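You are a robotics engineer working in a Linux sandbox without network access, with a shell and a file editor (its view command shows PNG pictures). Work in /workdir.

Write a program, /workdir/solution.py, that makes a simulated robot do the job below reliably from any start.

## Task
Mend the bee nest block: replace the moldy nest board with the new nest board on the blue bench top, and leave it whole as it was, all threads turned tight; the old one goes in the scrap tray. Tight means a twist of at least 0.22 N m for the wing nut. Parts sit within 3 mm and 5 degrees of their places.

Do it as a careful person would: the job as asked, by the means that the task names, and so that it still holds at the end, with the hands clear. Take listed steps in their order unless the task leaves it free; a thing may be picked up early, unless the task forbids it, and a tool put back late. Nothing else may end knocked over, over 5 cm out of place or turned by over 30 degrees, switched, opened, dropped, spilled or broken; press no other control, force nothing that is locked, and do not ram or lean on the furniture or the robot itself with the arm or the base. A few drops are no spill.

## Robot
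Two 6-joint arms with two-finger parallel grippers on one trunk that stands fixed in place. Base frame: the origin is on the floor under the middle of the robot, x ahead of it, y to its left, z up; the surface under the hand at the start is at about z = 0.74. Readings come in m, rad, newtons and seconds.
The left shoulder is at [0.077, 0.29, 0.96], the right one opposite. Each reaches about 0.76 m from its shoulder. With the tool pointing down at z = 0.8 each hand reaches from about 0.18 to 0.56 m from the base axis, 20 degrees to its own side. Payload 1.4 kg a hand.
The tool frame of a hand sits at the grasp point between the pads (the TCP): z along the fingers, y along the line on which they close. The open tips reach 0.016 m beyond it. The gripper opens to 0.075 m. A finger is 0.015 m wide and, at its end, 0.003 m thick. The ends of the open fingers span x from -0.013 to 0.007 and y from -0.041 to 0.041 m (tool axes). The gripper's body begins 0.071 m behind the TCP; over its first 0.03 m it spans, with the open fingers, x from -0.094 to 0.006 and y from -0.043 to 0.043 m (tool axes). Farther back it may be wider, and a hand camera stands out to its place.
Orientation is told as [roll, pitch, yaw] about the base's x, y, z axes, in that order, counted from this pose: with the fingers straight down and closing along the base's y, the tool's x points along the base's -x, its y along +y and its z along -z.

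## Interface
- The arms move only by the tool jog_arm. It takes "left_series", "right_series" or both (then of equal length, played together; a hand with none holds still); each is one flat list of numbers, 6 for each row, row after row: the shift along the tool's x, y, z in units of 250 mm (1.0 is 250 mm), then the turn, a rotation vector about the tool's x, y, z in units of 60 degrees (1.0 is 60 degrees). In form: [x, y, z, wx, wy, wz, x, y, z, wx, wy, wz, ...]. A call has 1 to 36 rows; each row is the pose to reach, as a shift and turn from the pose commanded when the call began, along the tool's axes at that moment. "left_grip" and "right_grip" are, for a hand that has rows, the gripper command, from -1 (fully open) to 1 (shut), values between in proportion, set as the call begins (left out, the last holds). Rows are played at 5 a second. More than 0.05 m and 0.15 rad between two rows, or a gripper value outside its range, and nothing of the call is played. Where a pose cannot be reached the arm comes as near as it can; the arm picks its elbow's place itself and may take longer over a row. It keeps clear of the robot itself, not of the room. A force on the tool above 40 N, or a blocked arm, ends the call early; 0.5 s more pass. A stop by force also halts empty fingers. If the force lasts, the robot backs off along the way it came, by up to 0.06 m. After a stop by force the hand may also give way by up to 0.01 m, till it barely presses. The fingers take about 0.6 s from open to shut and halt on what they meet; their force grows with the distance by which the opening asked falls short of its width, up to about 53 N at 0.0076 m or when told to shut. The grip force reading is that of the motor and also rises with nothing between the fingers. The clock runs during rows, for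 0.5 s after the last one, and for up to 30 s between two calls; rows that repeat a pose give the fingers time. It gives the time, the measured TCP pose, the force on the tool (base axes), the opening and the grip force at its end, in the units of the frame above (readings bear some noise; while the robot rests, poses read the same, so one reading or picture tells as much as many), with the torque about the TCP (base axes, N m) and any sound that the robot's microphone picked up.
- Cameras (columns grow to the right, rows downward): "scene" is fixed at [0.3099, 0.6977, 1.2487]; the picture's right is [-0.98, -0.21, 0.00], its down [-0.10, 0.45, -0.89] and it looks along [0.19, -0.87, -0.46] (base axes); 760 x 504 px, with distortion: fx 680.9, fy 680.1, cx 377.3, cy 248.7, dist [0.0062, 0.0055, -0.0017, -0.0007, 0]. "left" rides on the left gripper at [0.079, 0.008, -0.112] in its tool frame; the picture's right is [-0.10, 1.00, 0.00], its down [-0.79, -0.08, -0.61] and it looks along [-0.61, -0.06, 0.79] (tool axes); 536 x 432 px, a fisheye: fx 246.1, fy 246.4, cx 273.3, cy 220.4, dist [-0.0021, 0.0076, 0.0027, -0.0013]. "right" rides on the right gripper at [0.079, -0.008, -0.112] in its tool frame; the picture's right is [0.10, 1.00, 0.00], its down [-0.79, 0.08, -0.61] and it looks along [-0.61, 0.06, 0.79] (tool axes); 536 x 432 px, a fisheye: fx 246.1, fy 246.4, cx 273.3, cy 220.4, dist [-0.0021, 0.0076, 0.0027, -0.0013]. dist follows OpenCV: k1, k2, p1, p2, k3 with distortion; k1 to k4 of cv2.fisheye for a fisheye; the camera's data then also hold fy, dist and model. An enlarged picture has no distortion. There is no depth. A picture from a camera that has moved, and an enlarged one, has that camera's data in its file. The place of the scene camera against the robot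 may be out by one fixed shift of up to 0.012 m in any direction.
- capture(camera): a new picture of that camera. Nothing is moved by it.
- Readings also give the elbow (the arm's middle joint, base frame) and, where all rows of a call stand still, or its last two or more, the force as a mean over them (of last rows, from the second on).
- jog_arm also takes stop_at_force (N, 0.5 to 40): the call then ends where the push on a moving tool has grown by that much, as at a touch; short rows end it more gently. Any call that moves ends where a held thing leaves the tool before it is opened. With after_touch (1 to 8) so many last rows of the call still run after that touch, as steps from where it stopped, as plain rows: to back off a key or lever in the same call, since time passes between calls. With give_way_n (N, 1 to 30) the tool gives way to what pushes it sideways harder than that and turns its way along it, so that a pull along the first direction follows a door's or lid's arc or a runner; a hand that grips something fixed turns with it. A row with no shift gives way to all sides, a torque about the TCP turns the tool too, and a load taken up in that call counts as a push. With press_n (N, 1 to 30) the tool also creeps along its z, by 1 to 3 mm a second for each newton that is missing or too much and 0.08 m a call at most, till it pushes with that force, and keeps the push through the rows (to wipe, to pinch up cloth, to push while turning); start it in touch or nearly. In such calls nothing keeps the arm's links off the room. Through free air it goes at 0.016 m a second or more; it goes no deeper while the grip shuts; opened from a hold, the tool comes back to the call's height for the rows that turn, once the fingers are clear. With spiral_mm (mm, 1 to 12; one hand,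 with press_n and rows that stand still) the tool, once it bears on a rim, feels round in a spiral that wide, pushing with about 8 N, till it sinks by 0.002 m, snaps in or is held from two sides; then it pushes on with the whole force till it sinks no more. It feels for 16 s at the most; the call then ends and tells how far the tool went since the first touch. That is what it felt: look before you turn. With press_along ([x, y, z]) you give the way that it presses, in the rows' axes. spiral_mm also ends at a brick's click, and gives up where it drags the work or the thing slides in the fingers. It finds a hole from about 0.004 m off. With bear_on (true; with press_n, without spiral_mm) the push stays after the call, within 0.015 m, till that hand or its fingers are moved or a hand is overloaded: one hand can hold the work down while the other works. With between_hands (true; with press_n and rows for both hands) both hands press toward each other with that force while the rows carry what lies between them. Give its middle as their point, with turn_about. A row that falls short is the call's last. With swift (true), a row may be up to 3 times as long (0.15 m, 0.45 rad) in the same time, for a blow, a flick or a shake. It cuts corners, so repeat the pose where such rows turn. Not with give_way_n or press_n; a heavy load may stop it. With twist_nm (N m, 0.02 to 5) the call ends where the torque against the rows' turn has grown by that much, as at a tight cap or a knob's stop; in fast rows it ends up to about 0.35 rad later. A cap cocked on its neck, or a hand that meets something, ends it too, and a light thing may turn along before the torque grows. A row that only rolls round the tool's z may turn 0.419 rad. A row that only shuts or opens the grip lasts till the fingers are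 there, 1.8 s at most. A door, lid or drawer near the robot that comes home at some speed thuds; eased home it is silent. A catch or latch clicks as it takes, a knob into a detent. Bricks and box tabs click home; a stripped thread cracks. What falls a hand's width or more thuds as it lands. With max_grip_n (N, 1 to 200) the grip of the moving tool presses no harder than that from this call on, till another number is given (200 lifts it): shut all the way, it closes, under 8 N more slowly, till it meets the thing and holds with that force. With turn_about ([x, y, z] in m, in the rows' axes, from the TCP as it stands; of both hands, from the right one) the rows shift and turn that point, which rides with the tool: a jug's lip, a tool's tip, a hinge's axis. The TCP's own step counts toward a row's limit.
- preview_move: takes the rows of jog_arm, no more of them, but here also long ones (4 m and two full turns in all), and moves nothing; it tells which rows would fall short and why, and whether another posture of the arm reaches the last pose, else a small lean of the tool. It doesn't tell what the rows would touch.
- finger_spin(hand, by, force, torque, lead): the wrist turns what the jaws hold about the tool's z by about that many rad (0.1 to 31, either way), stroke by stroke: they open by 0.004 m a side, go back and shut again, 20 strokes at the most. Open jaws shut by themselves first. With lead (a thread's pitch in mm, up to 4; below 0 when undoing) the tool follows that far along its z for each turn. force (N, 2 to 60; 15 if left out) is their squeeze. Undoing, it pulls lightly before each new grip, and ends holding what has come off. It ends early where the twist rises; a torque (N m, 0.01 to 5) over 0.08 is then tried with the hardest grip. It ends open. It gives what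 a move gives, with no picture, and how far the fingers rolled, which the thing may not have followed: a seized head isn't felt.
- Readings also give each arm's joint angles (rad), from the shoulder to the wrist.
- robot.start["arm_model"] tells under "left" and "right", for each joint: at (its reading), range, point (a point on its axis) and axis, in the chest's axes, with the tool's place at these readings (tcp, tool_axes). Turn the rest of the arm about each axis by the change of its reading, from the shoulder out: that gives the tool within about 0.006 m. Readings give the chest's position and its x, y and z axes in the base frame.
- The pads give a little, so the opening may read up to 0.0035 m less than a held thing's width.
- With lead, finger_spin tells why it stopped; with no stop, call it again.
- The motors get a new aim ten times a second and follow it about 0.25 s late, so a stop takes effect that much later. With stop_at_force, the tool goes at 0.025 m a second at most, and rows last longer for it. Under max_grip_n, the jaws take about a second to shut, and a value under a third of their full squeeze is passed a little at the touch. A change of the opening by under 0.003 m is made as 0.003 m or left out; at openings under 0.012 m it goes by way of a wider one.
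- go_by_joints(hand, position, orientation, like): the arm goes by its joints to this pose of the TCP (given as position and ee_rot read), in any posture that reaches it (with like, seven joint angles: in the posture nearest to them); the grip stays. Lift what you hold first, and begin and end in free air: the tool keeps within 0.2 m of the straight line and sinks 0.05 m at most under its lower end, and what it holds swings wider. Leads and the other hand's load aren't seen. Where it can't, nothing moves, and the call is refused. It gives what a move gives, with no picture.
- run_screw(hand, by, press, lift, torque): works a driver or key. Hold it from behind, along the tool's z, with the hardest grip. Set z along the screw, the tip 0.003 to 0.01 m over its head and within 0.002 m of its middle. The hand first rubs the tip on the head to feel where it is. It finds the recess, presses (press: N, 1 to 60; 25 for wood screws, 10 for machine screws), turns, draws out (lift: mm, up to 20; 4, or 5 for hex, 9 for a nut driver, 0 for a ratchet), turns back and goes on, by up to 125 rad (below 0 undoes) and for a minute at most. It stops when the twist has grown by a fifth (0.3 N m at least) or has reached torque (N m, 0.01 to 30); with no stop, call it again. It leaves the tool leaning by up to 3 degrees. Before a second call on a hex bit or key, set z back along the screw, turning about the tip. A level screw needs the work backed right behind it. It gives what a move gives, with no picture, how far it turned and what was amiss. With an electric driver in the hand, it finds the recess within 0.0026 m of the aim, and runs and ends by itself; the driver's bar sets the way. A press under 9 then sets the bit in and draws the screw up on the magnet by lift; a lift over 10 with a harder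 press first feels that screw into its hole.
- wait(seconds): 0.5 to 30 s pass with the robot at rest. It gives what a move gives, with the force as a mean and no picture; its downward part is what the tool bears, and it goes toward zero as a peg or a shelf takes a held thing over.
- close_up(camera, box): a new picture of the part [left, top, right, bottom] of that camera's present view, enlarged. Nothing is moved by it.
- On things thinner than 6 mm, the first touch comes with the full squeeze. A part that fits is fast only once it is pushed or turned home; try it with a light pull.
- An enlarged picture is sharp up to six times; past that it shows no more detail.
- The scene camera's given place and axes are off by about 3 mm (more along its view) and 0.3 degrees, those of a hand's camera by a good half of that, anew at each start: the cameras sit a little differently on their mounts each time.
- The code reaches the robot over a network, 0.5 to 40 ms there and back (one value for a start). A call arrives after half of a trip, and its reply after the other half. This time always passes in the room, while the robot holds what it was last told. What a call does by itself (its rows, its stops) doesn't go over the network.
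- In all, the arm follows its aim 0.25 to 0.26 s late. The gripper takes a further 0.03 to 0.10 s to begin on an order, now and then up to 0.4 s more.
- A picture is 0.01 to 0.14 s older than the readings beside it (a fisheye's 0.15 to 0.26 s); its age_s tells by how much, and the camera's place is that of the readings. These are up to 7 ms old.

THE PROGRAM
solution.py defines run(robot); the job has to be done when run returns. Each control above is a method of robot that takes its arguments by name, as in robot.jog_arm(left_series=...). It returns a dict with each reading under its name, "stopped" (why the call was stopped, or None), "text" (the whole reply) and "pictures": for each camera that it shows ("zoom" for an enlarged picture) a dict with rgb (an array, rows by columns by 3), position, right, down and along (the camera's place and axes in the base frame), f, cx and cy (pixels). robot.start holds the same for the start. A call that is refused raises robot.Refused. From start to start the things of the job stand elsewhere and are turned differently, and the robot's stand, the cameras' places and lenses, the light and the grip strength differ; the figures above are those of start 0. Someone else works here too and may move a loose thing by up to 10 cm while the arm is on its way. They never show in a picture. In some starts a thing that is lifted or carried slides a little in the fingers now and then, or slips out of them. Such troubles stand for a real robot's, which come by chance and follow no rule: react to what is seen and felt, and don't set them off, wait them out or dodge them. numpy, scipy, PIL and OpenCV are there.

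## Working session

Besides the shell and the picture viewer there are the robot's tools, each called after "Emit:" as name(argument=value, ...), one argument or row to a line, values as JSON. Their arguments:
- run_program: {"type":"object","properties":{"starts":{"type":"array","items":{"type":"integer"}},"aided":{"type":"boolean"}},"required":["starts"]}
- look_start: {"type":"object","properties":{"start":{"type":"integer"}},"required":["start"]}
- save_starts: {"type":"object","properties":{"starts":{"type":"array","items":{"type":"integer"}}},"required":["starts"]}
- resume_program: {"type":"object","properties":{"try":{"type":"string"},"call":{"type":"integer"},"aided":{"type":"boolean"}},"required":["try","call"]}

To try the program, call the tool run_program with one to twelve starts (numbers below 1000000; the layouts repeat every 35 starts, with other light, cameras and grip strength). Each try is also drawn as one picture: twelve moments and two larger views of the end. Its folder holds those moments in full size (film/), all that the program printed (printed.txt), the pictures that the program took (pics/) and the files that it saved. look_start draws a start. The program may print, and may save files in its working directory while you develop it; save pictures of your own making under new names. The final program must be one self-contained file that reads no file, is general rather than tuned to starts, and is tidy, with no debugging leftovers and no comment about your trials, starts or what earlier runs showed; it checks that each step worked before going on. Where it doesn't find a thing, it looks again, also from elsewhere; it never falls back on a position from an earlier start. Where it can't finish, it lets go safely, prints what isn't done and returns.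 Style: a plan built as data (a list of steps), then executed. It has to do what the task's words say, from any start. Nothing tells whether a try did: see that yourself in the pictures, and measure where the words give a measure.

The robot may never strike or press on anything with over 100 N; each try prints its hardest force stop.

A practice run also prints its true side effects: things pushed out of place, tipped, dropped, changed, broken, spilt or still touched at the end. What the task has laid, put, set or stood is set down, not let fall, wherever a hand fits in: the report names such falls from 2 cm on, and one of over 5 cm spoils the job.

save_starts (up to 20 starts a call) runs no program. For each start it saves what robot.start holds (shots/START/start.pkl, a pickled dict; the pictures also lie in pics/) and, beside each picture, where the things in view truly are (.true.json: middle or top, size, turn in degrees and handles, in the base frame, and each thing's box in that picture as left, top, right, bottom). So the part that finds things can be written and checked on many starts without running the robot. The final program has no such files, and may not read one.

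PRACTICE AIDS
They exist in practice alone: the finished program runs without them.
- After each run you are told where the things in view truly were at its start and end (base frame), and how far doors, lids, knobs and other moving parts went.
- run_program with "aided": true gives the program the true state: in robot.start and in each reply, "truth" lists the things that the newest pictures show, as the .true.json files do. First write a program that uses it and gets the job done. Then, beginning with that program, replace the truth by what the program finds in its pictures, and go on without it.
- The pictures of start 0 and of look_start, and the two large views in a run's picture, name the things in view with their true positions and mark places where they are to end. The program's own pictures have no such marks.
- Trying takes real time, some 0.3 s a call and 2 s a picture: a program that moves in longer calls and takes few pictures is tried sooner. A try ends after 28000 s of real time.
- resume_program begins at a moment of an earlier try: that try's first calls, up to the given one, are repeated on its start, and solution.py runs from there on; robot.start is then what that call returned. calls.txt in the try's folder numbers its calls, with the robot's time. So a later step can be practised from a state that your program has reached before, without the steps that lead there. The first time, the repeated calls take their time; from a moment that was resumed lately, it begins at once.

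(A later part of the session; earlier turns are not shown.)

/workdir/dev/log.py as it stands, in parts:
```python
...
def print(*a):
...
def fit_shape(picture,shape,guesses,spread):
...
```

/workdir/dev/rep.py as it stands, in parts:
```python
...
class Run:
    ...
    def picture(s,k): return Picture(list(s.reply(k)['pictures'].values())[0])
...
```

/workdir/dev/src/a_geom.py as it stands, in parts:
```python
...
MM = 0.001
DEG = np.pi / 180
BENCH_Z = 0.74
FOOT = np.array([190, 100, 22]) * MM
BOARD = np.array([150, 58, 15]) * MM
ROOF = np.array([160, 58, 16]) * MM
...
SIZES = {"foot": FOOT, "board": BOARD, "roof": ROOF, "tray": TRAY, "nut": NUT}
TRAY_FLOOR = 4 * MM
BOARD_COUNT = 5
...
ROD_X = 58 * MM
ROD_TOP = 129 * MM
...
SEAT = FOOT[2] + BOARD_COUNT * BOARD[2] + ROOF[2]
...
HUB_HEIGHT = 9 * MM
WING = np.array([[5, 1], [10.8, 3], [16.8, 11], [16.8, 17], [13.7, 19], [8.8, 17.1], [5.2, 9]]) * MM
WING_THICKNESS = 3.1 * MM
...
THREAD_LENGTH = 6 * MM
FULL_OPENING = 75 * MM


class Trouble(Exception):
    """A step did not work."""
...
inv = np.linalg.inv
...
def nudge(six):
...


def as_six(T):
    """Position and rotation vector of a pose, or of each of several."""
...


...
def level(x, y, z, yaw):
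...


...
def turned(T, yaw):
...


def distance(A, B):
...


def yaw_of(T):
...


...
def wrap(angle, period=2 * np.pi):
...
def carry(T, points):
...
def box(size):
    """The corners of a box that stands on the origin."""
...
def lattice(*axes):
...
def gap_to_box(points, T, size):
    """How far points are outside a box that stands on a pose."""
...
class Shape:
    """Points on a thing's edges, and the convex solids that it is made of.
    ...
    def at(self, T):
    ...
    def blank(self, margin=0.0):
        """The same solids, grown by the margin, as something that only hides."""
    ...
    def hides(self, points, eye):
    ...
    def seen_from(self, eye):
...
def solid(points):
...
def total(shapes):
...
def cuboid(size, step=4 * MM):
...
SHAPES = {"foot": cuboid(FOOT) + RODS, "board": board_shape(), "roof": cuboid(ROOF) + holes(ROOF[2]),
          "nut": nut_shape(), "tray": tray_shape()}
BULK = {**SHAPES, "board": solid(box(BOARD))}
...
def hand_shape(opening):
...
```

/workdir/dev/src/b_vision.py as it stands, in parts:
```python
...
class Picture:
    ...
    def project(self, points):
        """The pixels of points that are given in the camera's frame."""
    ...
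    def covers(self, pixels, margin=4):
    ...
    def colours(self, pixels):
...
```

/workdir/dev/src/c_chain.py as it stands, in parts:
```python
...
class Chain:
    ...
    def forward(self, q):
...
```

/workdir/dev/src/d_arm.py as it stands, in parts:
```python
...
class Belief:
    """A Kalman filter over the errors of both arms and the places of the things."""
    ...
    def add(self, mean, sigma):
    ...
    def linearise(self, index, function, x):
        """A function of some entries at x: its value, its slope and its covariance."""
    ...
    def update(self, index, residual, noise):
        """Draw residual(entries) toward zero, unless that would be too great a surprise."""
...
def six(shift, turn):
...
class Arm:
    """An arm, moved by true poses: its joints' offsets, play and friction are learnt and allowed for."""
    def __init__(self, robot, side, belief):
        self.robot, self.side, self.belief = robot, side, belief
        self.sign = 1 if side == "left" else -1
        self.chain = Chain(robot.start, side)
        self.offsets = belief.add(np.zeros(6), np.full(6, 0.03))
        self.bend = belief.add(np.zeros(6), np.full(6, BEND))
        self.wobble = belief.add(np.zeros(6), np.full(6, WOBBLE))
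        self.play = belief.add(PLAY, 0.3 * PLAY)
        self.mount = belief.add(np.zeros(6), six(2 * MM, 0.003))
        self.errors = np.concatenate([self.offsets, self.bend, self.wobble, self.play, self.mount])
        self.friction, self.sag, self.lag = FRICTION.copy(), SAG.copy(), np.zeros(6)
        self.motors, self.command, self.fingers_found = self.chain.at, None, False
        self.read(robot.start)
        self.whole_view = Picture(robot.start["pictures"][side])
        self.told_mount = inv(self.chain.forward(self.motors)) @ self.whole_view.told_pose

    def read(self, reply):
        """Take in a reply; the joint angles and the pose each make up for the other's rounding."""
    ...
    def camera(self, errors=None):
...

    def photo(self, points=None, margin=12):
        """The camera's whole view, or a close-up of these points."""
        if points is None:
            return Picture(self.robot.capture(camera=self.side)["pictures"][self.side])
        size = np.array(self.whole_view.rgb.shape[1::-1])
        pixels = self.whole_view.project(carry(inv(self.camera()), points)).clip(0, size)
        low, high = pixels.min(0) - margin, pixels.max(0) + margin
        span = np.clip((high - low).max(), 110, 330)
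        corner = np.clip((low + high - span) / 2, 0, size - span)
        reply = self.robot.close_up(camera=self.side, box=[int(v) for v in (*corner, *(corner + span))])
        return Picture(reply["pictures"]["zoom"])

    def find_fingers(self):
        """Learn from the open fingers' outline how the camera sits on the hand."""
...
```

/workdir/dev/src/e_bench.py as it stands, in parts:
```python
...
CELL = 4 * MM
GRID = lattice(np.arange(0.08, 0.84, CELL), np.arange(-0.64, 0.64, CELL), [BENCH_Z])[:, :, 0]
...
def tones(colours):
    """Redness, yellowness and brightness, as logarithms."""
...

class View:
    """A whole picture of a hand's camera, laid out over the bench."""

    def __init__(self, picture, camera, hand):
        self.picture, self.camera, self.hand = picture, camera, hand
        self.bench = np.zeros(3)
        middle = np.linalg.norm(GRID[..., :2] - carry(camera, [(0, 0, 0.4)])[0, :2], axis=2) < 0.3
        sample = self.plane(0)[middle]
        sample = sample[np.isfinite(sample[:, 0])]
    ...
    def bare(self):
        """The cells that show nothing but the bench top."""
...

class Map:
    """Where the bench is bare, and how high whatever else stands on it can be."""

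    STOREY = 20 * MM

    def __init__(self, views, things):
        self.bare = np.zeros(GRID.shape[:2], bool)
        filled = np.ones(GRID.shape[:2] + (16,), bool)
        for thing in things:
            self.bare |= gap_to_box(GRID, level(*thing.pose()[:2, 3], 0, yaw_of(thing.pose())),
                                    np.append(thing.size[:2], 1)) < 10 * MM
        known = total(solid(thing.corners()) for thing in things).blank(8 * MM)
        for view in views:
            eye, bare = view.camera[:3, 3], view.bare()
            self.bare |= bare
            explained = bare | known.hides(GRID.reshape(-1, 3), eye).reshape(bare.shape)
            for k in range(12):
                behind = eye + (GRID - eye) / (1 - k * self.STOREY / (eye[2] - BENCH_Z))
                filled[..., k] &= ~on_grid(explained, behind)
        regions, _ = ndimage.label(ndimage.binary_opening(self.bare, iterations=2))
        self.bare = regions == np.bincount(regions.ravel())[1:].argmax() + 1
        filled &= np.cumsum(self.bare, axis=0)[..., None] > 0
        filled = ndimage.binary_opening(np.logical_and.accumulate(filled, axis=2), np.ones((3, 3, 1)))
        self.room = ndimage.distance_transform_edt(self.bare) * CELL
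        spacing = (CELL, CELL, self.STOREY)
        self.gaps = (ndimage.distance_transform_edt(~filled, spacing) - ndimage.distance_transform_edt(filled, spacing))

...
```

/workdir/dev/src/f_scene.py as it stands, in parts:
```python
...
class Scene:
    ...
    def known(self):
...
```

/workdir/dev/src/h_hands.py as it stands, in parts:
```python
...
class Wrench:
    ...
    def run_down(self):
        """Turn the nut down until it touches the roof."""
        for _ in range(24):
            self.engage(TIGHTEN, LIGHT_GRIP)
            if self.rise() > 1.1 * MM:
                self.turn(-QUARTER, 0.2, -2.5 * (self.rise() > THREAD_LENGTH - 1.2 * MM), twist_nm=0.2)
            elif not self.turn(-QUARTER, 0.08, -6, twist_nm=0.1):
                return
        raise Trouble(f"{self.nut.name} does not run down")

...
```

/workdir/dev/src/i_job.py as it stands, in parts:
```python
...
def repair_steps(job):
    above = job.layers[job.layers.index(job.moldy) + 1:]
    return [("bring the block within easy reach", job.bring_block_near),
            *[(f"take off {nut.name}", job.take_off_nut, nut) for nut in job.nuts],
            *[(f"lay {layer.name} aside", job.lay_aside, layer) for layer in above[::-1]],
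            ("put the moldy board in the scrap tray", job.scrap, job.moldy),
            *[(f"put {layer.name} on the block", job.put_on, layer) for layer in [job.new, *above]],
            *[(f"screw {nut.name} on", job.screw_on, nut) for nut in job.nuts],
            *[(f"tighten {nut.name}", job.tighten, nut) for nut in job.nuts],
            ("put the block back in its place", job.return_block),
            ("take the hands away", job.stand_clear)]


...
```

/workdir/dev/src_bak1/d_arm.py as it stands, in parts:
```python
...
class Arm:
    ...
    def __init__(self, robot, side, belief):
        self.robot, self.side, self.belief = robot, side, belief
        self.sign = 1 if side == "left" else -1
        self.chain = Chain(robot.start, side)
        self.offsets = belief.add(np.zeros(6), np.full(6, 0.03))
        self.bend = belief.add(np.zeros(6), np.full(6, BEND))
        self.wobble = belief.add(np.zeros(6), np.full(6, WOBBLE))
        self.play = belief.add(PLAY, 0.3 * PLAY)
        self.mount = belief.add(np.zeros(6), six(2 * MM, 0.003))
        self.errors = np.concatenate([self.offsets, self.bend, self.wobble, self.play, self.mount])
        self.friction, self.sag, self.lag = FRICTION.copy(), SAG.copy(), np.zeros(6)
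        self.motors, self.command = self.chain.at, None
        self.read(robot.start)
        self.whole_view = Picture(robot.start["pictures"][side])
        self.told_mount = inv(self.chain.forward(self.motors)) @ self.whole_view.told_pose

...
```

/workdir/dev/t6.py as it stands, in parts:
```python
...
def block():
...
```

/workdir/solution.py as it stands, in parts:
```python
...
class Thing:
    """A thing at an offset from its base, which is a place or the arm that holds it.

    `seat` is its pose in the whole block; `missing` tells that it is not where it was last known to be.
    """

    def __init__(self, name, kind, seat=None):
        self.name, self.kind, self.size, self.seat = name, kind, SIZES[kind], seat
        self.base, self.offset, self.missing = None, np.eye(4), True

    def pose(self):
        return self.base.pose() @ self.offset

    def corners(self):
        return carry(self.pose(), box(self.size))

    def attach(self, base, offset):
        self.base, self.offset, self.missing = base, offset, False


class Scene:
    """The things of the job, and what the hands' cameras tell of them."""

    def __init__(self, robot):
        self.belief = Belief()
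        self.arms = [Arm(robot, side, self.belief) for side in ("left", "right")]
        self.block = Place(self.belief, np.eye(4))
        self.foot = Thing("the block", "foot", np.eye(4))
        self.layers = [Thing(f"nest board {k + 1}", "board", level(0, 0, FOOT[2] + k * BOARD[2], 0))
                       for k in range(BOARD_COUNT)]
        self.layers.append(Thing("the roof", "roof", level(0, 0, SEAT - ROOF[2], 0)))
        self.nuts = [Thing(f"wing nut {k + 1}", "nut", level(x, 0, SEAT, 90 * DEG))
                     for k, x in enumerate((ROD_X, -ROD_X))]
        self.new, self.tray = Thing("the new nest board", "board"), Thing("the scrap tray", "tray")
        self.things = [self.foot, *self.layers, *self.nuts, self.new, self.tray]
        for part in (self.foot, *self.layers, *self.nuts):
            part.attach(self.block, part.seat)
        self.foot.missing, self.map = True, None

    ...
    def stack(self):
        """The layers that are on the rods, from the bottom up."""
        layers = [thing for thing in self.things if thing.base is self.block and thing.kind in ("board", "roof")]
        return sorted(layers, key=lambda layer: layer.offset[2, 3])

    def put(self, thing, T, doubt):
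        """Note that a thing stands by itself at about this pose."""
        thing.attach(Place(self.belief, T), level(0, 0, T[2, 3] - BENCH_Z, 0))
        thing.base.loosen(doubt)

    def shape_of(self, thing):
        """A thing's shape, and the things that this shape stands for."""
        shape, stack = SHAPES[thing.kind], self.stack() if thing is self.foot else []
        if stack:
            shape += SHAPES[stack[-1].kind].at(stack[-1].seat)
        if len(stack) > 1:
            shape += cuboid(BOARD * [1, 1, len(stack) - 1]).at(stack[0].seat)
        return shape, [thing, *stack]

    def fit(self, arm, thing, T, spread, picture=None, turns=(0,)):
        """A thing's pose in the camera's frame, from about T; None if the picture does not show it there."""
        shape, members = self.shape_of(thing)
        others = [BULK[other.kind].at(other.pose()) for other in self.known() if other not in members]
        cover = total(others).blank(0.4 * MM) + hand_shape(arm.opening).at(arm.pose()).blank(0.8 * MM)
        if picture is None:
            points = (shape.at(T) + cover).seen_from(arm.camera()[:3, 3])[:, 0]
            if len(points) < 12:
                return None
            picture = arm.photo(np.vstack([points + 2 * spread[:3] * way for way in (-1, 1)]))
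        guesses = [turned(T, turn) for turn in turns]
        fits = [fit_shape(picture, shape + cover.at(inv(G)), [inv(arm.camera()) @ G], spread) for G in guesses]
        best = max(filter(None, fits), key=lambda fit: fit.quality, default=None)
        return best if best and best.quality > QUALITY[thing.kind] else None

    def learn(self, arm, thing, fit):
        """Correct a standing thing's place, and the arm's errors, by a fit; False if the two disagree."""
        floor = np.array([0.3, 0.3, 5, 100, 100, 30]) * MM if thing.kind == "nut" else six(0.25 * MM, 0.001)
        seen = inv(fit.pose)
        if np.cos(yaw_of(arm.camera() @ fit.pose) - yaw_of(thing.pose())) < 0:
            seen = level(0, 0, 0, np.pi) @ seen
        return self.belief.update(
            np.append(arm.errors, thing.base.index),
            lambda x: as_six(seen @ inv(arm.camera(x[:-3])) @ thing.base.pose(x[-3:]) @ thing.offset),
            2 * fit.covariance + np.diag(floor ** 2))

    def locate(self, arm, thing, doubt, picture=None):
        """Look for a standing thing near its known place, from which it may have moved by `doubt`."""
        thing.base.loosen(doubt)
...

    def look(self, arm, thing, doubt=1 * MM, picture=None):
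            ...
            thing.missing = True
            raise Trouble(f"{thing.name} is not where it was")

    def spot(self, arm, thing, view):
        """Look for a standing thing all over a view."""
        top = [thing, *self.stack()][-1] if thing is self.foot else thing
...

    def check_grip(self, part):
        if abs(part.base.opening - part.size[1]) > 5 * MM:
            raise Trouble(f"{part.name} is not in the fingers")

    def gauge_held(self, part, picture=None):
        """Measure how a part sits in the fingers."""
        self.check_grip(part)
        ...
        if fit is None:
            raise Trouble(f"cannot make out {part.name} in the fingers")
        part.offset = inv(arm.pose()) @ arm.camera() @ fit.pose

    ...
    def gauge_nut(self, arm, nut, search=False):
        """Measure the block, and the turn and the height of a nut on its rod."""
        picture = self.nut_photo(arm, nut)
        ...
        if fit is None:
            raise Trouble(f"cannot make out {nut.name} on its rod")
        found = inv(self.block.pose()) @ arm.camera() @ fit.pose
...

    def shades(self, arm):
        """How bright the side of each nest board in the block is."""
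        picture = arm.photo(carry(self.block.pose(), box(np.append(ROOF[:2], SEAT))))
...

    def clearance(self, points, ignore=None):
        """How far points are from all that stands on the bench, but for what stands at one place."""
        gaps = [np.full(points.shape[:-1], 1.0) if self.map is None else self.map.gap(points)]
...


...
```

```bash
cd /workdir/dev; cp -r src src_bak2; python3 - <<'EOF'
s=open('src/e_bench.py').read()
a=s.index('TINTS ='); b=s.index('\n',a)
s=s[:a]+'HUES = {"roof": 18 * DEG, "board": 56 * DEG, "foot": 56 * DEG, "tray": 78 * DEG}'+s[b:]
a=s.index('class View:'); b=s.index('class Map:')
s=s[:a]+'''def likeness(tone, hue):
    """From 0 to 1, how well the tones of a map match a hue or, with none, stand out from the bench."""
    strength = np.linalg.norm(tone[..., :2], axis=2)
    if hue is None:
        light = np.nan_to_num(tone[..., 2])
        return np.clip(np.maximum(strength / 0.1, np.abs(light - ndimage.median_filter(light, 15)) / 0.15) - 1, 0, 1)
    off = np.abs(np.arctan2(tone[..., 1], tone[..., 0]) - hue)
    return np.clip((13 * DEG - off) / (5 * DEG), 0, 1) * np.clip((strength - 0.22) / 0.1, 0, 1)


class View:
    """A whole picture of a hand's camera, laid out over the bench, which is the bluest wide thing in it."""

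    def __init__(self, picture, camera, hand):
        self.picture, self.camera, self.hand = picture, camera, hand
        self.bench = np.zeros(3)
        middle = np.linalg.norm(GRID[..., :2] - carry(camera, [(0, 0, 0.4)])[0, :2], axis=2) < 0.3
        sample = self.plane(0)[middle]
        sample = sample[np.isfinite(sample[:, 0])]
        warmth = sample[:, :2].sum(1)
        self.bench = np.median(sample[warmth <= np.percentile(warmth, 20)], 0)
        for _ in range(3):
            self.bench = np.median(sample[np.linalg.norm(sample[:, :2] - self.bench[:2], axis=1) < 0.07], 0)

    def plane(self, height, cover=Shape()):
        """The tones at this height over each cell, against those of the bench; NaN where unseen."""
        points = GRID + [0, 0, height]
        pixels = self.picture.project(carry(inv(self.camera), points))
        seen = self.picture.covers(pixels)
        seen[seen] = ~(self.hand + cover).hides(points[seen], self.camera[:3, 3])
        return np.where(seen[..., None], tones(self.picture.colours(pixels)) - self.bench, np.nan)

    def candidates(self, size, hue, height, cover):
        """Where on the bench a rectangle of this size and hue shows best at this height, the best first."""
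        like = likeness(self.plane(height, cover), hue)
        span = np.arange(-36, 37) * CELL
        patch = lattice(span, span, [0.0])[:, :, 0]
        yaws, scores = np.arange(0, 180, 5) * DEG, []
        for yaw in yaws:
            gap = gap_to_box(patch, level(0, 0, -0.5, yaw), np.append(size[:2], 1))
            inside, around = gap < 0, (gap > 3 * MM) & (gap < 20 * MM)
            scores.append(cv2.filter2D(np.nan_to_num(like, nan=0.35), -1, inside / inside.sum())
                          - cv2.filter2D(np.nan_to_num(like, nan=0.1), -1, around / around.sum()))
        score, yaw = np.max(scores, 0), yaws[np.argmax(scores, 0)]
        peaks = np.argwhere((score == ndimage.maximum_filter(score, int(size[0] / CELL / 2) + 5)) & (score > 0.33))
        return [level(*GRID[cell], yaw[cell]) for cell in sorted(map(tuple, peaks), key=lambda cell: -score[cell])]

    def tops(self):
        """The cells that show nothing but the blue top, and those that show that or the grey one beside it."""
        tone = self.plane(0)
        blue = (np.linalg.norm(tone[..., :2], axis=2) < 0.11) & (tone[..., 2] > -0.9) & (tone[..., 2] < 0.35)
        grey = (np.linalg.norm(tone[..., :2] - 0.12, axis=2) < 0.06) & (tone[..., 2] > -0.5) & (tone[..., 2] < 0.3)
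        return ndimage.median_filter(blue, 3), ndimage.median_filter(blue | grey, 3)


'''+s[b:]
s=s.replace('''            eye, bare = view.camera[:3, 3], view.bare()
            self.bare |= bare
            explained = bare | known.hides(GRID.reshape(-1, 3), eye).reshape(bare.shape)
''','''            eye, (blue, plain) = view.camera[:3, 3], view.tops()
            self.bare |= blue
            seen |= plain
            explained = plain | known.hides(GRID.reshape(-1, 3), eye).reshape(plain.shape)
''').replace('''        self.bare = np.zeros(GRID.shape[:2], bool)
        filled''','''        self.bare, seen = np.zeros((2, *GRID.shape[:2]), bool)
        filled''').replace("filled &= np.cumsum(self.bare, axis=0)[..., None] > 0","filled &= np.cumsum(self.bare | ndimage.binary_opening(seen, iterations=6), axis=0)[..., None] > 0")
open('src/e_bench.py','w').write(s)
EOF
cat > c6.py <<'EOF'
from rep import *
D=pickle.load(open('/tmp/views.pkl','rb'))
last=None
for d in D:
    if d['n'] not in (0,1,5,6): continue
    p=Picture(d['data']); hand=hand_shape(.075).blank(.002).at(d['p']['tool']); V=View(p,d['p']['camera'],hand); Ly=d['Ly']; o=''
    blk=(cuboid(FOOT)+cuboid(np.append(ROOF[:2],SEAT))).at(d['p']['things']['the block'][1]).blank(.002) if d['n'] else Shape()
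    for kind,key,z,cov in(('roof','foot',SEAT,Shape()),('board','board',.015,blk),('tray','tray',.022,blk)):
        C=V.candidates(SIZES[kind],HUES[kind],z,cov); e=[np.linalg.norm(c[:2,3]-Ly[key][:2,3]) for c in C]
        k=int(np.argmin(e)) if e else -1; o+=' %s %2d/%d %3.0f %3.0f|'%(kind,k,len(C),e[k]*1e3 if e else -1,wrap(yaw_of(C[k])-yaw_of(Ly[key]),np.pi)/DEG if e else 0)
    print('%2d'%d['s'],d['n'],o)
EOF
python3 c6.py
```

```text
 0 0  roof  0/1  11   5| board  0/10  21   3| tray  0/1   5   3|
 0 1  roof  0/1  21  -5| board  0/6  16  -2| tray  0/1  32   3|
 0 5  roof  0/1  20   0| board  0/7  81  63| tray  0/1  28   3|
 0 6  roof  0/1  25   0| board  4/5 230  58| tray  0/1  10   3|
 1 0  roof  0/2   9   0| board  0/4  12  -1| tray  0/1  15  -1|
 1 1  roof  0/2  20   0| board  0/4   5  -1| tray -1/0  -1   0|
 1 5  roof  0/3  23  -5| board  0/4  46   4| tray  0/1  19  -6|
 1 6  roof  0/1  41  -5| board  0/4 242  29| tray  0/1  36  -1|
 2 0  roof  0/2  16  -5| board  0/7  27   2| tray  0/1  12  -2|
 2 1  roof  0/1  25  -5| board  0/7  17  -3| tray  0/1  34  -2|
 2 5  roof  0/1  18   0| board  1/7  25   2| tray  0/1  17   3|
 2 6  roof  0/1 183  50| board  3/5 259  82| tray  0/1   8   3|
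 3 0  roof  0/1  14   0| board  0/6   6   3| tray  0/1  24   2|
 3 1  roof  0/1  13   5| board  0/6  12   3| tray  0/1  35   2|
 3 5  roof  0/1   5   0| board  0/5  19   3| tray  0/1  11  -3|
 3 6  roof  1/2  40  -5| board  4/6 272 -72| tray  0/1  19  -3|
 4 0  roof  0/1  38  10| board  0/10  15   9| tray  0/7  77 -80|
 4 1  roof  0/1  57   5| board  0/10  53   4| tray  0/1 975 -80|
 4 5  roof  0/1  12   0| board  1/4  22  -1| tray  0/1  14  -5|
 4 6  roof  0/1  25   0| board  3/7  47 -36| tray  0/1  19  -5|
 5 0  roof  0/2   7   5| board  0/12  19   3| tray  0/1  27   0|
 5 1  roof  0/1  40   5| board  0/9  33   3| tray  0/1  48   0|
 5 5  roof  0/1  24   0| board  0/7  33  -2| tray  0/1  26  -5|
 5 6  roof  0/1  21   0| board  1/5 287 -12| tray  0/1   8   0|
 6 0  roof  0/1  21   0| board  0/16  15  -1| tray  0/1  34  -3|
 6 1  roof  0/1  24  20| board  0/9   6  -1| tray -1/0  -1   0|
 6 5  roof  0/1  20   5| board  0/9  42  -1| tray  0/1  10   2|
 6 6  roof  0/1  11   0| board  1/7  19 -16| tray  0/1   3   2|
 7 0  roof  0/2  26  15| board  0/10   4   7| tray  0/1  58   7|
 7 1  roof  0/1  51  15| board  0/12  17   7| tray -1/0  -1   0|
 7 5  roof  0/1   9   0| board  0/9   9  -3| tray  0/1  25  -3|
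 7 6  roof  0/1  14   0| board  4/9 181 -33| tray  0/1   1   2|
 8 0  roof  0/1  23   0| board  0/11  13   0| tray  0/1  35   2|
 8 1  roof  0/1   9   0| board  0/7   4   0| tray -1/0  -1   0|
 8 5  roof  0/1  14   0| board  0/3  49   0| tray  0/1  15  -3|
 8 6  roof  0/1  37   0| board  5/8 326 -40| tray  0/1  20  -3|
 9 0  roof  0/1   4  -5| board  0/5   8  -1| tray  0/1  10  -4|
 9 1  roof  0/3  11   0| board  0/6  11  -1| tray  0/3  30  -4|
 9 5  roof  0/1  13   0| board  0/6   8   4| tray  0/1   3   1|
 9 6  roof  0/1  29   0| board  4/6 270 -56| tray  0/1  12   1|
10 0  roof  0/1  41  -5| board  0/15  20  -4| tray  0/1  74   0|
10 1  roof  0/1  14  20| board  0/9  11  -4| tray -1/0  -1   0|
10 5  roof  0/1  13   5| board  0/6  17   6| tray  0/1  20   0|
10 6  roof  0/2  25   0| board  0/7  32   6| tray  0/1  18   0|
11 0  roof  0/1  22   0| board  0/12   8  -3| tray  0/1  38  -1|
11 1  roof  0/2  16   5| board  0/6   7  -3| tray -1/0  -1   0|
11 5  roof  0/1  17   0| board  0/7  34   2| tray  0/1   7  -1|
11 6  roof  0/1  20   0| board  3/4 301 -28| tray  0/1   2  -1|
```

```bash
cd /workdir/dev; python3 - <<'EOF'
s=open('src/a_geom.py').read()
s=s.replace("WING = np.array([[5, 1], [10.8, 3], [16.8, 11], [16.8, 17], [13.7, 19], [8.8, 17.1], [5.2, 9]]) * MM",
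            "WING = np.array([[5, 1], [10.9, 3], [16.95, 11], [16.95, 17.1], [13.8, 19.1], [8.85, 17.2], [5.25, 9]]) * MM")
s=s.replace("FULL_OPENING = 75 * MM\n","FULL_OPENING = 75 * MM\nBLOCK_WEIGHT = 5.0\n")
open('src/a_geom.py','w').write(s)

s=open('src/d_arm.py').read()
s=s.replace("self.motors, self.command, self.fingers_found = self.chain.at, None, False",
            "self.motors, self.command = self.chain.at, None\n        self.fingers_found = self.calibrated = False")
s=s.replace('''    def photo(self, points=None, margin=12):
''','''    def sees(self, points):
        return self.whole_view.covers(self.whole_view.project(carry(inv(self.camera()), points)))

    def view(self, picture, motors):
        """A whole picture that was taken at these motor angles, placed by all that is known of the arm by now."""
        tool = self.chain.forward(motors + self.belief.mean[self.offsets])
        return View(picture, tool @ self.told_mount @ nudge(self.belief.mean[self.mount]),
                    hand_shape(FULL_OPENING).blank(2 * MM).at(tool))

    def photo(self, points=None, margin=12):
''')
open('src/d_arm.py','w').write(s)
EOF
cat > src/f_scene.py <<'EOF'


# ---------------------------------------------------------------- the things, and looking at them

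QUALITY = {"foot": 0.38, "board": 0.42, "roof": 0.4, "tray": 0.42, "nut": 0.35}
SURE = 1.3
VAGUENESS = {"nut": np.array([0.3, 0.3, 5, 100, 100, 30]) * MM, "tray": six(4 * MM, 0.02)}
WIDE = np.array([10 * MM, 10 * MM, 8 * MM, 0.04, 0.04, 0.08])
ANY_TURN = np.arange(0, 180, 20) * DEG


class Place:
    """Where on the bench something of this length stands: x, y and yaw, as entries of the belief."""

    def __init__(self, belief, T, length=FOOT[0]):
        self.belief, self.length = belief, length
        self.index = belief.add(np.zeros(3), np.zeros(3))
        self.move(T)

    def pose(self, entries=None):
        x, y, yaw = self.belief.mean[self.index] if entries is None else entries
        return level(x, y, BENCH_Z, yaw)

    def move(self, T):
        self.belief.mean[self.index] = [*T[:2, 3], yaw_of(T)]

    def loosen(self, doubt):
        self.belief.loosen(self.index, [doubt, doubt, 2 * doubt / self.length])


class Thing:
    """A thing at an offset from its base, which is a place or the arm that holds it.

    `seat` is its pose in the whole block; `missing` tells that it has yet to be seen where it is thought to be.
    """

    def __init__(self, name, kind, seat=None):
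        self.name, self.kind, self.seat = name, kind, seat
        self.size, self.hue = SIZES[kind], HUES.get(kind)
        self.base, self.offset, self.missing = None, np.eye(4), True

    def pose(self):
        return self.base.pose() @ self.offset

    def corners(self):
        return carry(self.pose(), box(self.size))

    def attach(self, base, offset):
        self.base, self.offset, self.missing = base, offset, False

    def is_under(self, points):
        return (np.abs(carry(inv(self.pose()), points)[:, :2]) < self.size[:2] / 2).all()


class Scene:
    """The things of the job, and what the hands' cameras tell of them."""

    def __init__(self, robot):
        self.belief = Belief()
        self.arms = [Arm(robot, side, self.belief) for side in ("left", "right")]
        self.block = Place(self.belief, np.eye(4))
        self.foot = Thing("the block", "foot", np.eye(4))
        self.layers = [Thing(f"nest board {k + 1}", "board", level(0, 0, FOOT[2] + k * BOARD[2], 0))
                       for k in range(BOARD_COUNT)]
        self.layers.append(Thing("the roof", "roof", level(0, 0, SEAT - ROOF[2], 0)))
        self.nuts = [Thing(f"wing nut {k + 1}", "nut", level(x, 0, SEAT, 90 * DEG))
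                     for k, x in enumerate((ROD_X, -ROD_X))]
        self.new, self.tray = Thing("the new nest board", "board"), Thing("the scrap tray", "tray")
        self.things = [self.foot, *self.layers, *self.nuts, self.new, self.tray]
        for part in (self.foot, *self.layers, *self.nuts):
            part.attach(self.block, part.seat)
        self.foot.missing, self.map = True, None

    def known(self):
        return [thing for thing in self.things if not thing.missing]

    def lost(self):
        return [thing for thing in self.things if thing.missing]

    def standing(self):
        return [thing for thing in self.known() if isinstance(thing.base, Place)]

    def held(self, arm):
        return next((thing for thing in self.things if thing.base is arm), None)

    def stack(self):
        """The layers that are on the rods, from the bottom up."""
        layers = [thing for thing in self.known() if thing.base is self.block and thing.kind in ("board", "roof")]
        return sorted(layers, key=lambda layer: layer.offset[2, 3])

    def height_of(self, part):
        return part.pose()[2, 3] - BENCH_Z

    def fallen(self, part, T):
        """The pose in which a part rests straight below a pose."""
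        floors = [other.pose()[2, 3] + (TRAY_FLOOR if other is self.tray else other.size[2])
                  for other in self.standing()
                  if other is not part and other.kind != "nut" and other.is_under(T[None, :3, 3])]
        return level(*T[:2, 3], max(floors, default=BENCH_Z), yaw_of(T))

    def put(self, thing, T, doubt):
        """Note that a thing stands by itself at about this pose."""
        place = self.block if thing is self.foot else Place(self.belief, T, thing.size[0])
        place.move(T)
        place.loosen(doubt)
        thing.attach(place, level(0, 0, T[2, 3] - BENCH_Z, 0))

    def is_over_rods(self, part):
        return np.linalg.norm((inv(self.block.pose()) @ part.pose() - part.seat)[:2, 3]) < 10 * MM

    def lose(self, part):
        """Note that a part has left the fingers, and is to be looked for below them."""
        if self.is_over_rods(part):
            part.attach(self.block, inv(self.block.pose()) @ part.pose())
        else:
            self.put(part, self.fallen(part, part.pose()), 10 * MM)
        part.missing = True

    def shape_of(self, thing):
        """A thing's shape, and the things that this shape stands for."""
        shape, stack = SHAPES[thing.kind], self.stack() if thing is self.foot else []
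        if stack:
            shape += SHAPES[stack[-1].kind].at(stack[-1].offset)
        if len(stack) > 1:
            shape += cuboid(BOARD * [1, 1, len(stack) - 1]).at(stack[0].seat)
        return shape, [thing, *stack]

    def fit(self, arm, thing, T, spread, picture=None, turns=(0,), demand=1.0):
        """A thing's pose in the camera's frame, from about T; None if the picture does not show it there."""
        shape, members = self.shape_of(thing)
        others = [BULK[other.kind].at(other.pose()) for other in self.known()
                  if other not in members and not (other.base is self.block and self.foot.missing)]
        cover = total(others).blank(0.4 * MM) + hand_shape(arm.opening).at(arm.pose()).blank(0.8 * MM)
        if picture is None:
            points = (shape.at(T) + cover).seen_from(arm.camera()[:3, 3])[:, 0]
            if arm.sees(points).sum() < 30:
                return None
            picture = arm.photo(np.vstack([points + 2 * spread[:3] * way for way in (-1, 1)]))
        guesses = [turned(T, turn) for turn in turns]
        fits = [fit_shape(picture, shape + cover.at(inv(G)), [inv(arm.camera()) @ G], spread) for G in guesses]
        best = max(filter(None, fits), key=lambda fit: fit.quality, default=None)
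        return best if best and best.quality > demand * QUALITY[thing.kind] else None

    def mismatch(self, arm, thing, seen):
        """The entries of the belief that decide where a standing thing shows, and how they miss the pose seen."""
        return (np.append(arm.errors, thing.base.index),
                lambda x: as_six(inv(arm.camera(x[:-3]) @ seen) @ thing.base.pose(x[-3:]) @ thing.offset))

    def learn(self, arm, thing, fit):
        """Correct a standing thing's place, and the arm's errors, by a fit; False if the two disagree."""
        same_way = np.cos(yaw_of(arm.camera() @ fit.pose) - yaw_of(thing.pose())) > 0
        noise = 2 * fit.covariance + np.diag(VAGUENESS.get(thing.kind, six(0.25 * MM, 0.001)) ** 2)
        return self.belief.update(*self.mismatch(arm, thing, turned(fit.pose, 0 if same_way else np.pi)), noise)

    def locate(self, arm, thing, doubt, picture=None):
        """Look for a standing thing near its known place, from which it may have moved by `doubt`."""
        thing.base.loosen(doubt)
        index, miss = self.mismatch(arm, thing, inv(arm.camera()) @ thing.pose())
        _, _, covariance = self.belief.linearise(index, miss, self.belief.mean[index])
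        spread = np.minimum(np.sqrt(np.diag(covariance)) + six(0.6 * MM, 0.002), WIDE)
        if thing.kind == "nut":
            spread[5] = 0.25
        fit = self.fit(arm, thing, thing.pose(), spread, picture)
        return fit is not None and self.learn(arm, thing, fit)

    def look(self, arm, thing, doubt=1 * MM, picture=None):
        if not (self.locate(arm, thing, doubt, picture) or self.locate(arm, thing, 6 * MM)):
            thing.missing = True
            raise Trouble(f"{thing.name} is not where it was")

    def likely_poses(self, thing, view):
        """Where a view suggests that a thing stands, and where it was last thought to be."""
        others = [other for other in self.standing() if other not in (thing, self.tray)
                  and not (other.base is self.block and (thing is self.foot or self.foot.missing))]
        cover = total(solid(other.corners()) for other in others).blank(2 * MM)
        faces = [(thing, 0)]
        if thing is self.foot:
            faces = [(top, top.offset[2, 3]) for top in self.stack()[-1:]] + faces
        elif thing.base and self.height_of(thing) > 10 * MM:
            faces.append((thing, self.fallen(thing, thing.pose())[2, 3] - BENCH_Z))
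        poses = [view.candidates(face.size, face.hue, floor + face.size[2] / 2, cover) for face, floor in faces]
        if self.map:
            poses = [[T for T in some if distance(T, thing.pose()) < 0.25] for some in poses]
        poses = [T for some in poses for T in some[:3]]
        if self.map or not thing.missing:
            poses.insert(0 if self.map else 1, thing.pose())
        return poses if thing in (self.foot, self.tray) else [self.fallen(thing, T) for T in poses]

    def spot(self, arm, thing, view):
        """Look for a standing thing all over a view."""
        spread, turns = WIDE, np.array([0, -10, 10]) * DEG
        if thing.kind == "nut":
            spread, turns = np.array([3 * MM, 3 * MM, 2 * MM, 0.01, 0.01, 0.15]), ANY_TURN
        for T in self.likely_poses(thing, view):
            fit = self.fit(arm, thing, T, spread, turns=turns, demand=SURE)
            if fit is None:
                continue
            before = (thing.base, thing.offset, thing.missing)
            if thing.missing:
                found, yaw = arm.camera() @ fit.pose, yaw_of(thing.pose()) if thing.base else 0
                self.put(thing, level(*found[:2, 3], T[2, 3], yaw + wrap(yaw_of(found) - yaw, np.pi)), 50 * MM)
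            if self.learn(arm, thing, fit):
                arm.calibrated |= thing is self.foot
                return True
            if thing is self.foot:
                self.belief.loosen(arm.offsets, np.full(6, 0.01))
            thing.base, thing.offset, thing.missing = before
        return False

    def spot_on_rods(self, arm, part):
        """Look for a part that was lost over the rods, at every height at which it can have stayed."""
        top, nut = [self.foot, *self.stack()][-1], part.kind == "nut"
        lowest, yaw = top.offset[2, 3] + top.size[2], yaw_of(part.offset)
        spread = np.array([1.5 * MM, 1.5 * MM, 3 * MM, 0.01, 0.02, 0.15 if nut else 0.01])
        for height in np.arange(lowest, ROD_TOP + 5 * MM, 9 * MM):
            T = self.block.pose() @ level(part.seat[0, 3], 0, height, yaw)
            fit = self.fit(arm, part, T, spread, turns=ANY_TURN if nut else (0,), demand=SURE)
            found = fit and inv(self.block.pose()) @ arm.camera() @ fit.pose
            if fit and found[2, 3] > lowest - 4 * MM:
                height = found[2, 3] if found[2, 3] > lowest + 3 * MM else lowest
                part.attach(self.block, level(part.seat[0, 3], 0, height, yaw_of(found)))
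                return True
        return False

    def look_round(self, arm):
        """Look for the block and for all that is missing; gives the picture and the motors' angles."""
        shot = arm.photo(), arm.motors
        if not arm.fingers_found:
            arm.fingers_found = arm.find_fingers()
        self.spot(arm, self.foot, arm.view(*shot))
        for thing in self.lost():
            if thing is not self.foot and not (thing.base is self.block and self.spot_on_rods(arm, thing)):
                self.spot(arm, thing, arm.view(*shot))
        return shot

    def in_fingers(self, part):
        return abs(part.base.opening - part.size[1]) < 5 * MM

    def check_grip(self, part):
        if not self.in_fingers(part):
            raise Trouble(f"{part.name} is not in the fingers")

    def gauge_held(self, part):
        """Measure how a part sits in the fingers."""
        self.check_grip(part)
        arm = part.base
        close = np.array([2.5 * MM, 0.6 * MM, 2 * MM, 0.012, 0.04, 0.15 if part.kind == "nut" else 0.01])
        fit = (self.fit(arm, part, part.pose(), close, demand=SURE)
               or self.fit(arm, part, part.pose(), close * [4, 1, 3, 1, 5, 2]))
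        if fit is None:
            raise Trouble(f"cannot make out {part.name} in the fingers")
        part.offset = inv(arm.pose()) @ arm.camera() @ fit.pose

    def gauge_nut(self, arm, nut, search=False):
        """Measure the block, and the turn and the height of a nut on its rod."""
        picture = arm.photo(carry(nut.pose(), corners((-0.04, -0.04, -0.005), (0.04, 0.04, 0.02))))
        self.look(arm, self.foot, picture=picture)
        spread = np.array([0.5 * MM, 0.5 * MM, 1.5 * MM, 0.003, 0.003, 0.15])
        fit = (not search and self.fit(arm, nut, nut.pose(), spread, picture, demand=SURE)
               or self.fit(arm, nut, nut.pose(), spread, picture, ANY_TURN))
        if fit is None:
            nut.missing = True
            raise Trouble(f"cannot make out {nut.name} on its rod")
        found = inv(self.block.pose()) @ arm.camera() @ fit.pose
        nut.offset = level(nut.seat[0, 3], 0, found[2, 3], yaw_of(found))

    def shades(self, arm):
        """How bright the side of each nest board in the block is."""
        picture = arm.photo(carry(self.block.pose(), box(np.append(ROOF[:2], SEAT))))
        seen = inv(arm.camera()) @ self.block.pose()
        side = np.sign(inv(seen)[1, 3]) * BOARD[1] / 2
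        face = lattice(np.linspace(-0.06, 0.06, 30), [side], np.linspace(4, 11, 4) * MM).reshape(-1, 3)
        pixels = [picture.project(carry(seen @ board.seat, face)) for board in self.layers[:-1]]
        return np.median(tones(picture.colours(np.array(pixels))).sum(2), axis=1)

    def clearance(self, points, ignore=None):
        """How far points are from all that stands on the bench, but for what stands at one place."""
        gaps = [np.full(points.shape[:-1], 1.0) if self.map is None else self.map.gap(points)]
        gaps += [np.linalg.norm(points[..., :2] - arm.chain.points[0, :2], axis=-1) - 0.07 for arm in self.arms]
        for thing in self.things:
            if isinstance(thing.base, Place) and not (ignore and distance(thing.base.pose(), ignore.pose()) < 25 * MM):
                gaps.append(gap_to_box(points, thing.pose(), thing.size))
                if thing is self.foot:
                    gaps.append(gap_to_box(points, thing.pose(), np.array([2 * ROD_X + 8 * MM, 20 * MM, ROD_TOP])))
        return np.min(gaps, 0)
EOF
tail -c 300 src/e_bench.py
```

```text
se stands on the bench."""
        storey = (points[..., 2] - BENCH_Z) / self.STOREY - 0.5
        cells = [*np.moveaxis((points[..., :2] - GRID[0, 0, :2]) / CELL, -1, 0), storey]
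        return ndimage.map_coordinates(self.gaps, cells, order=1, mode="nearest") + (storey - 15).clip(0) * self.STOREY
```

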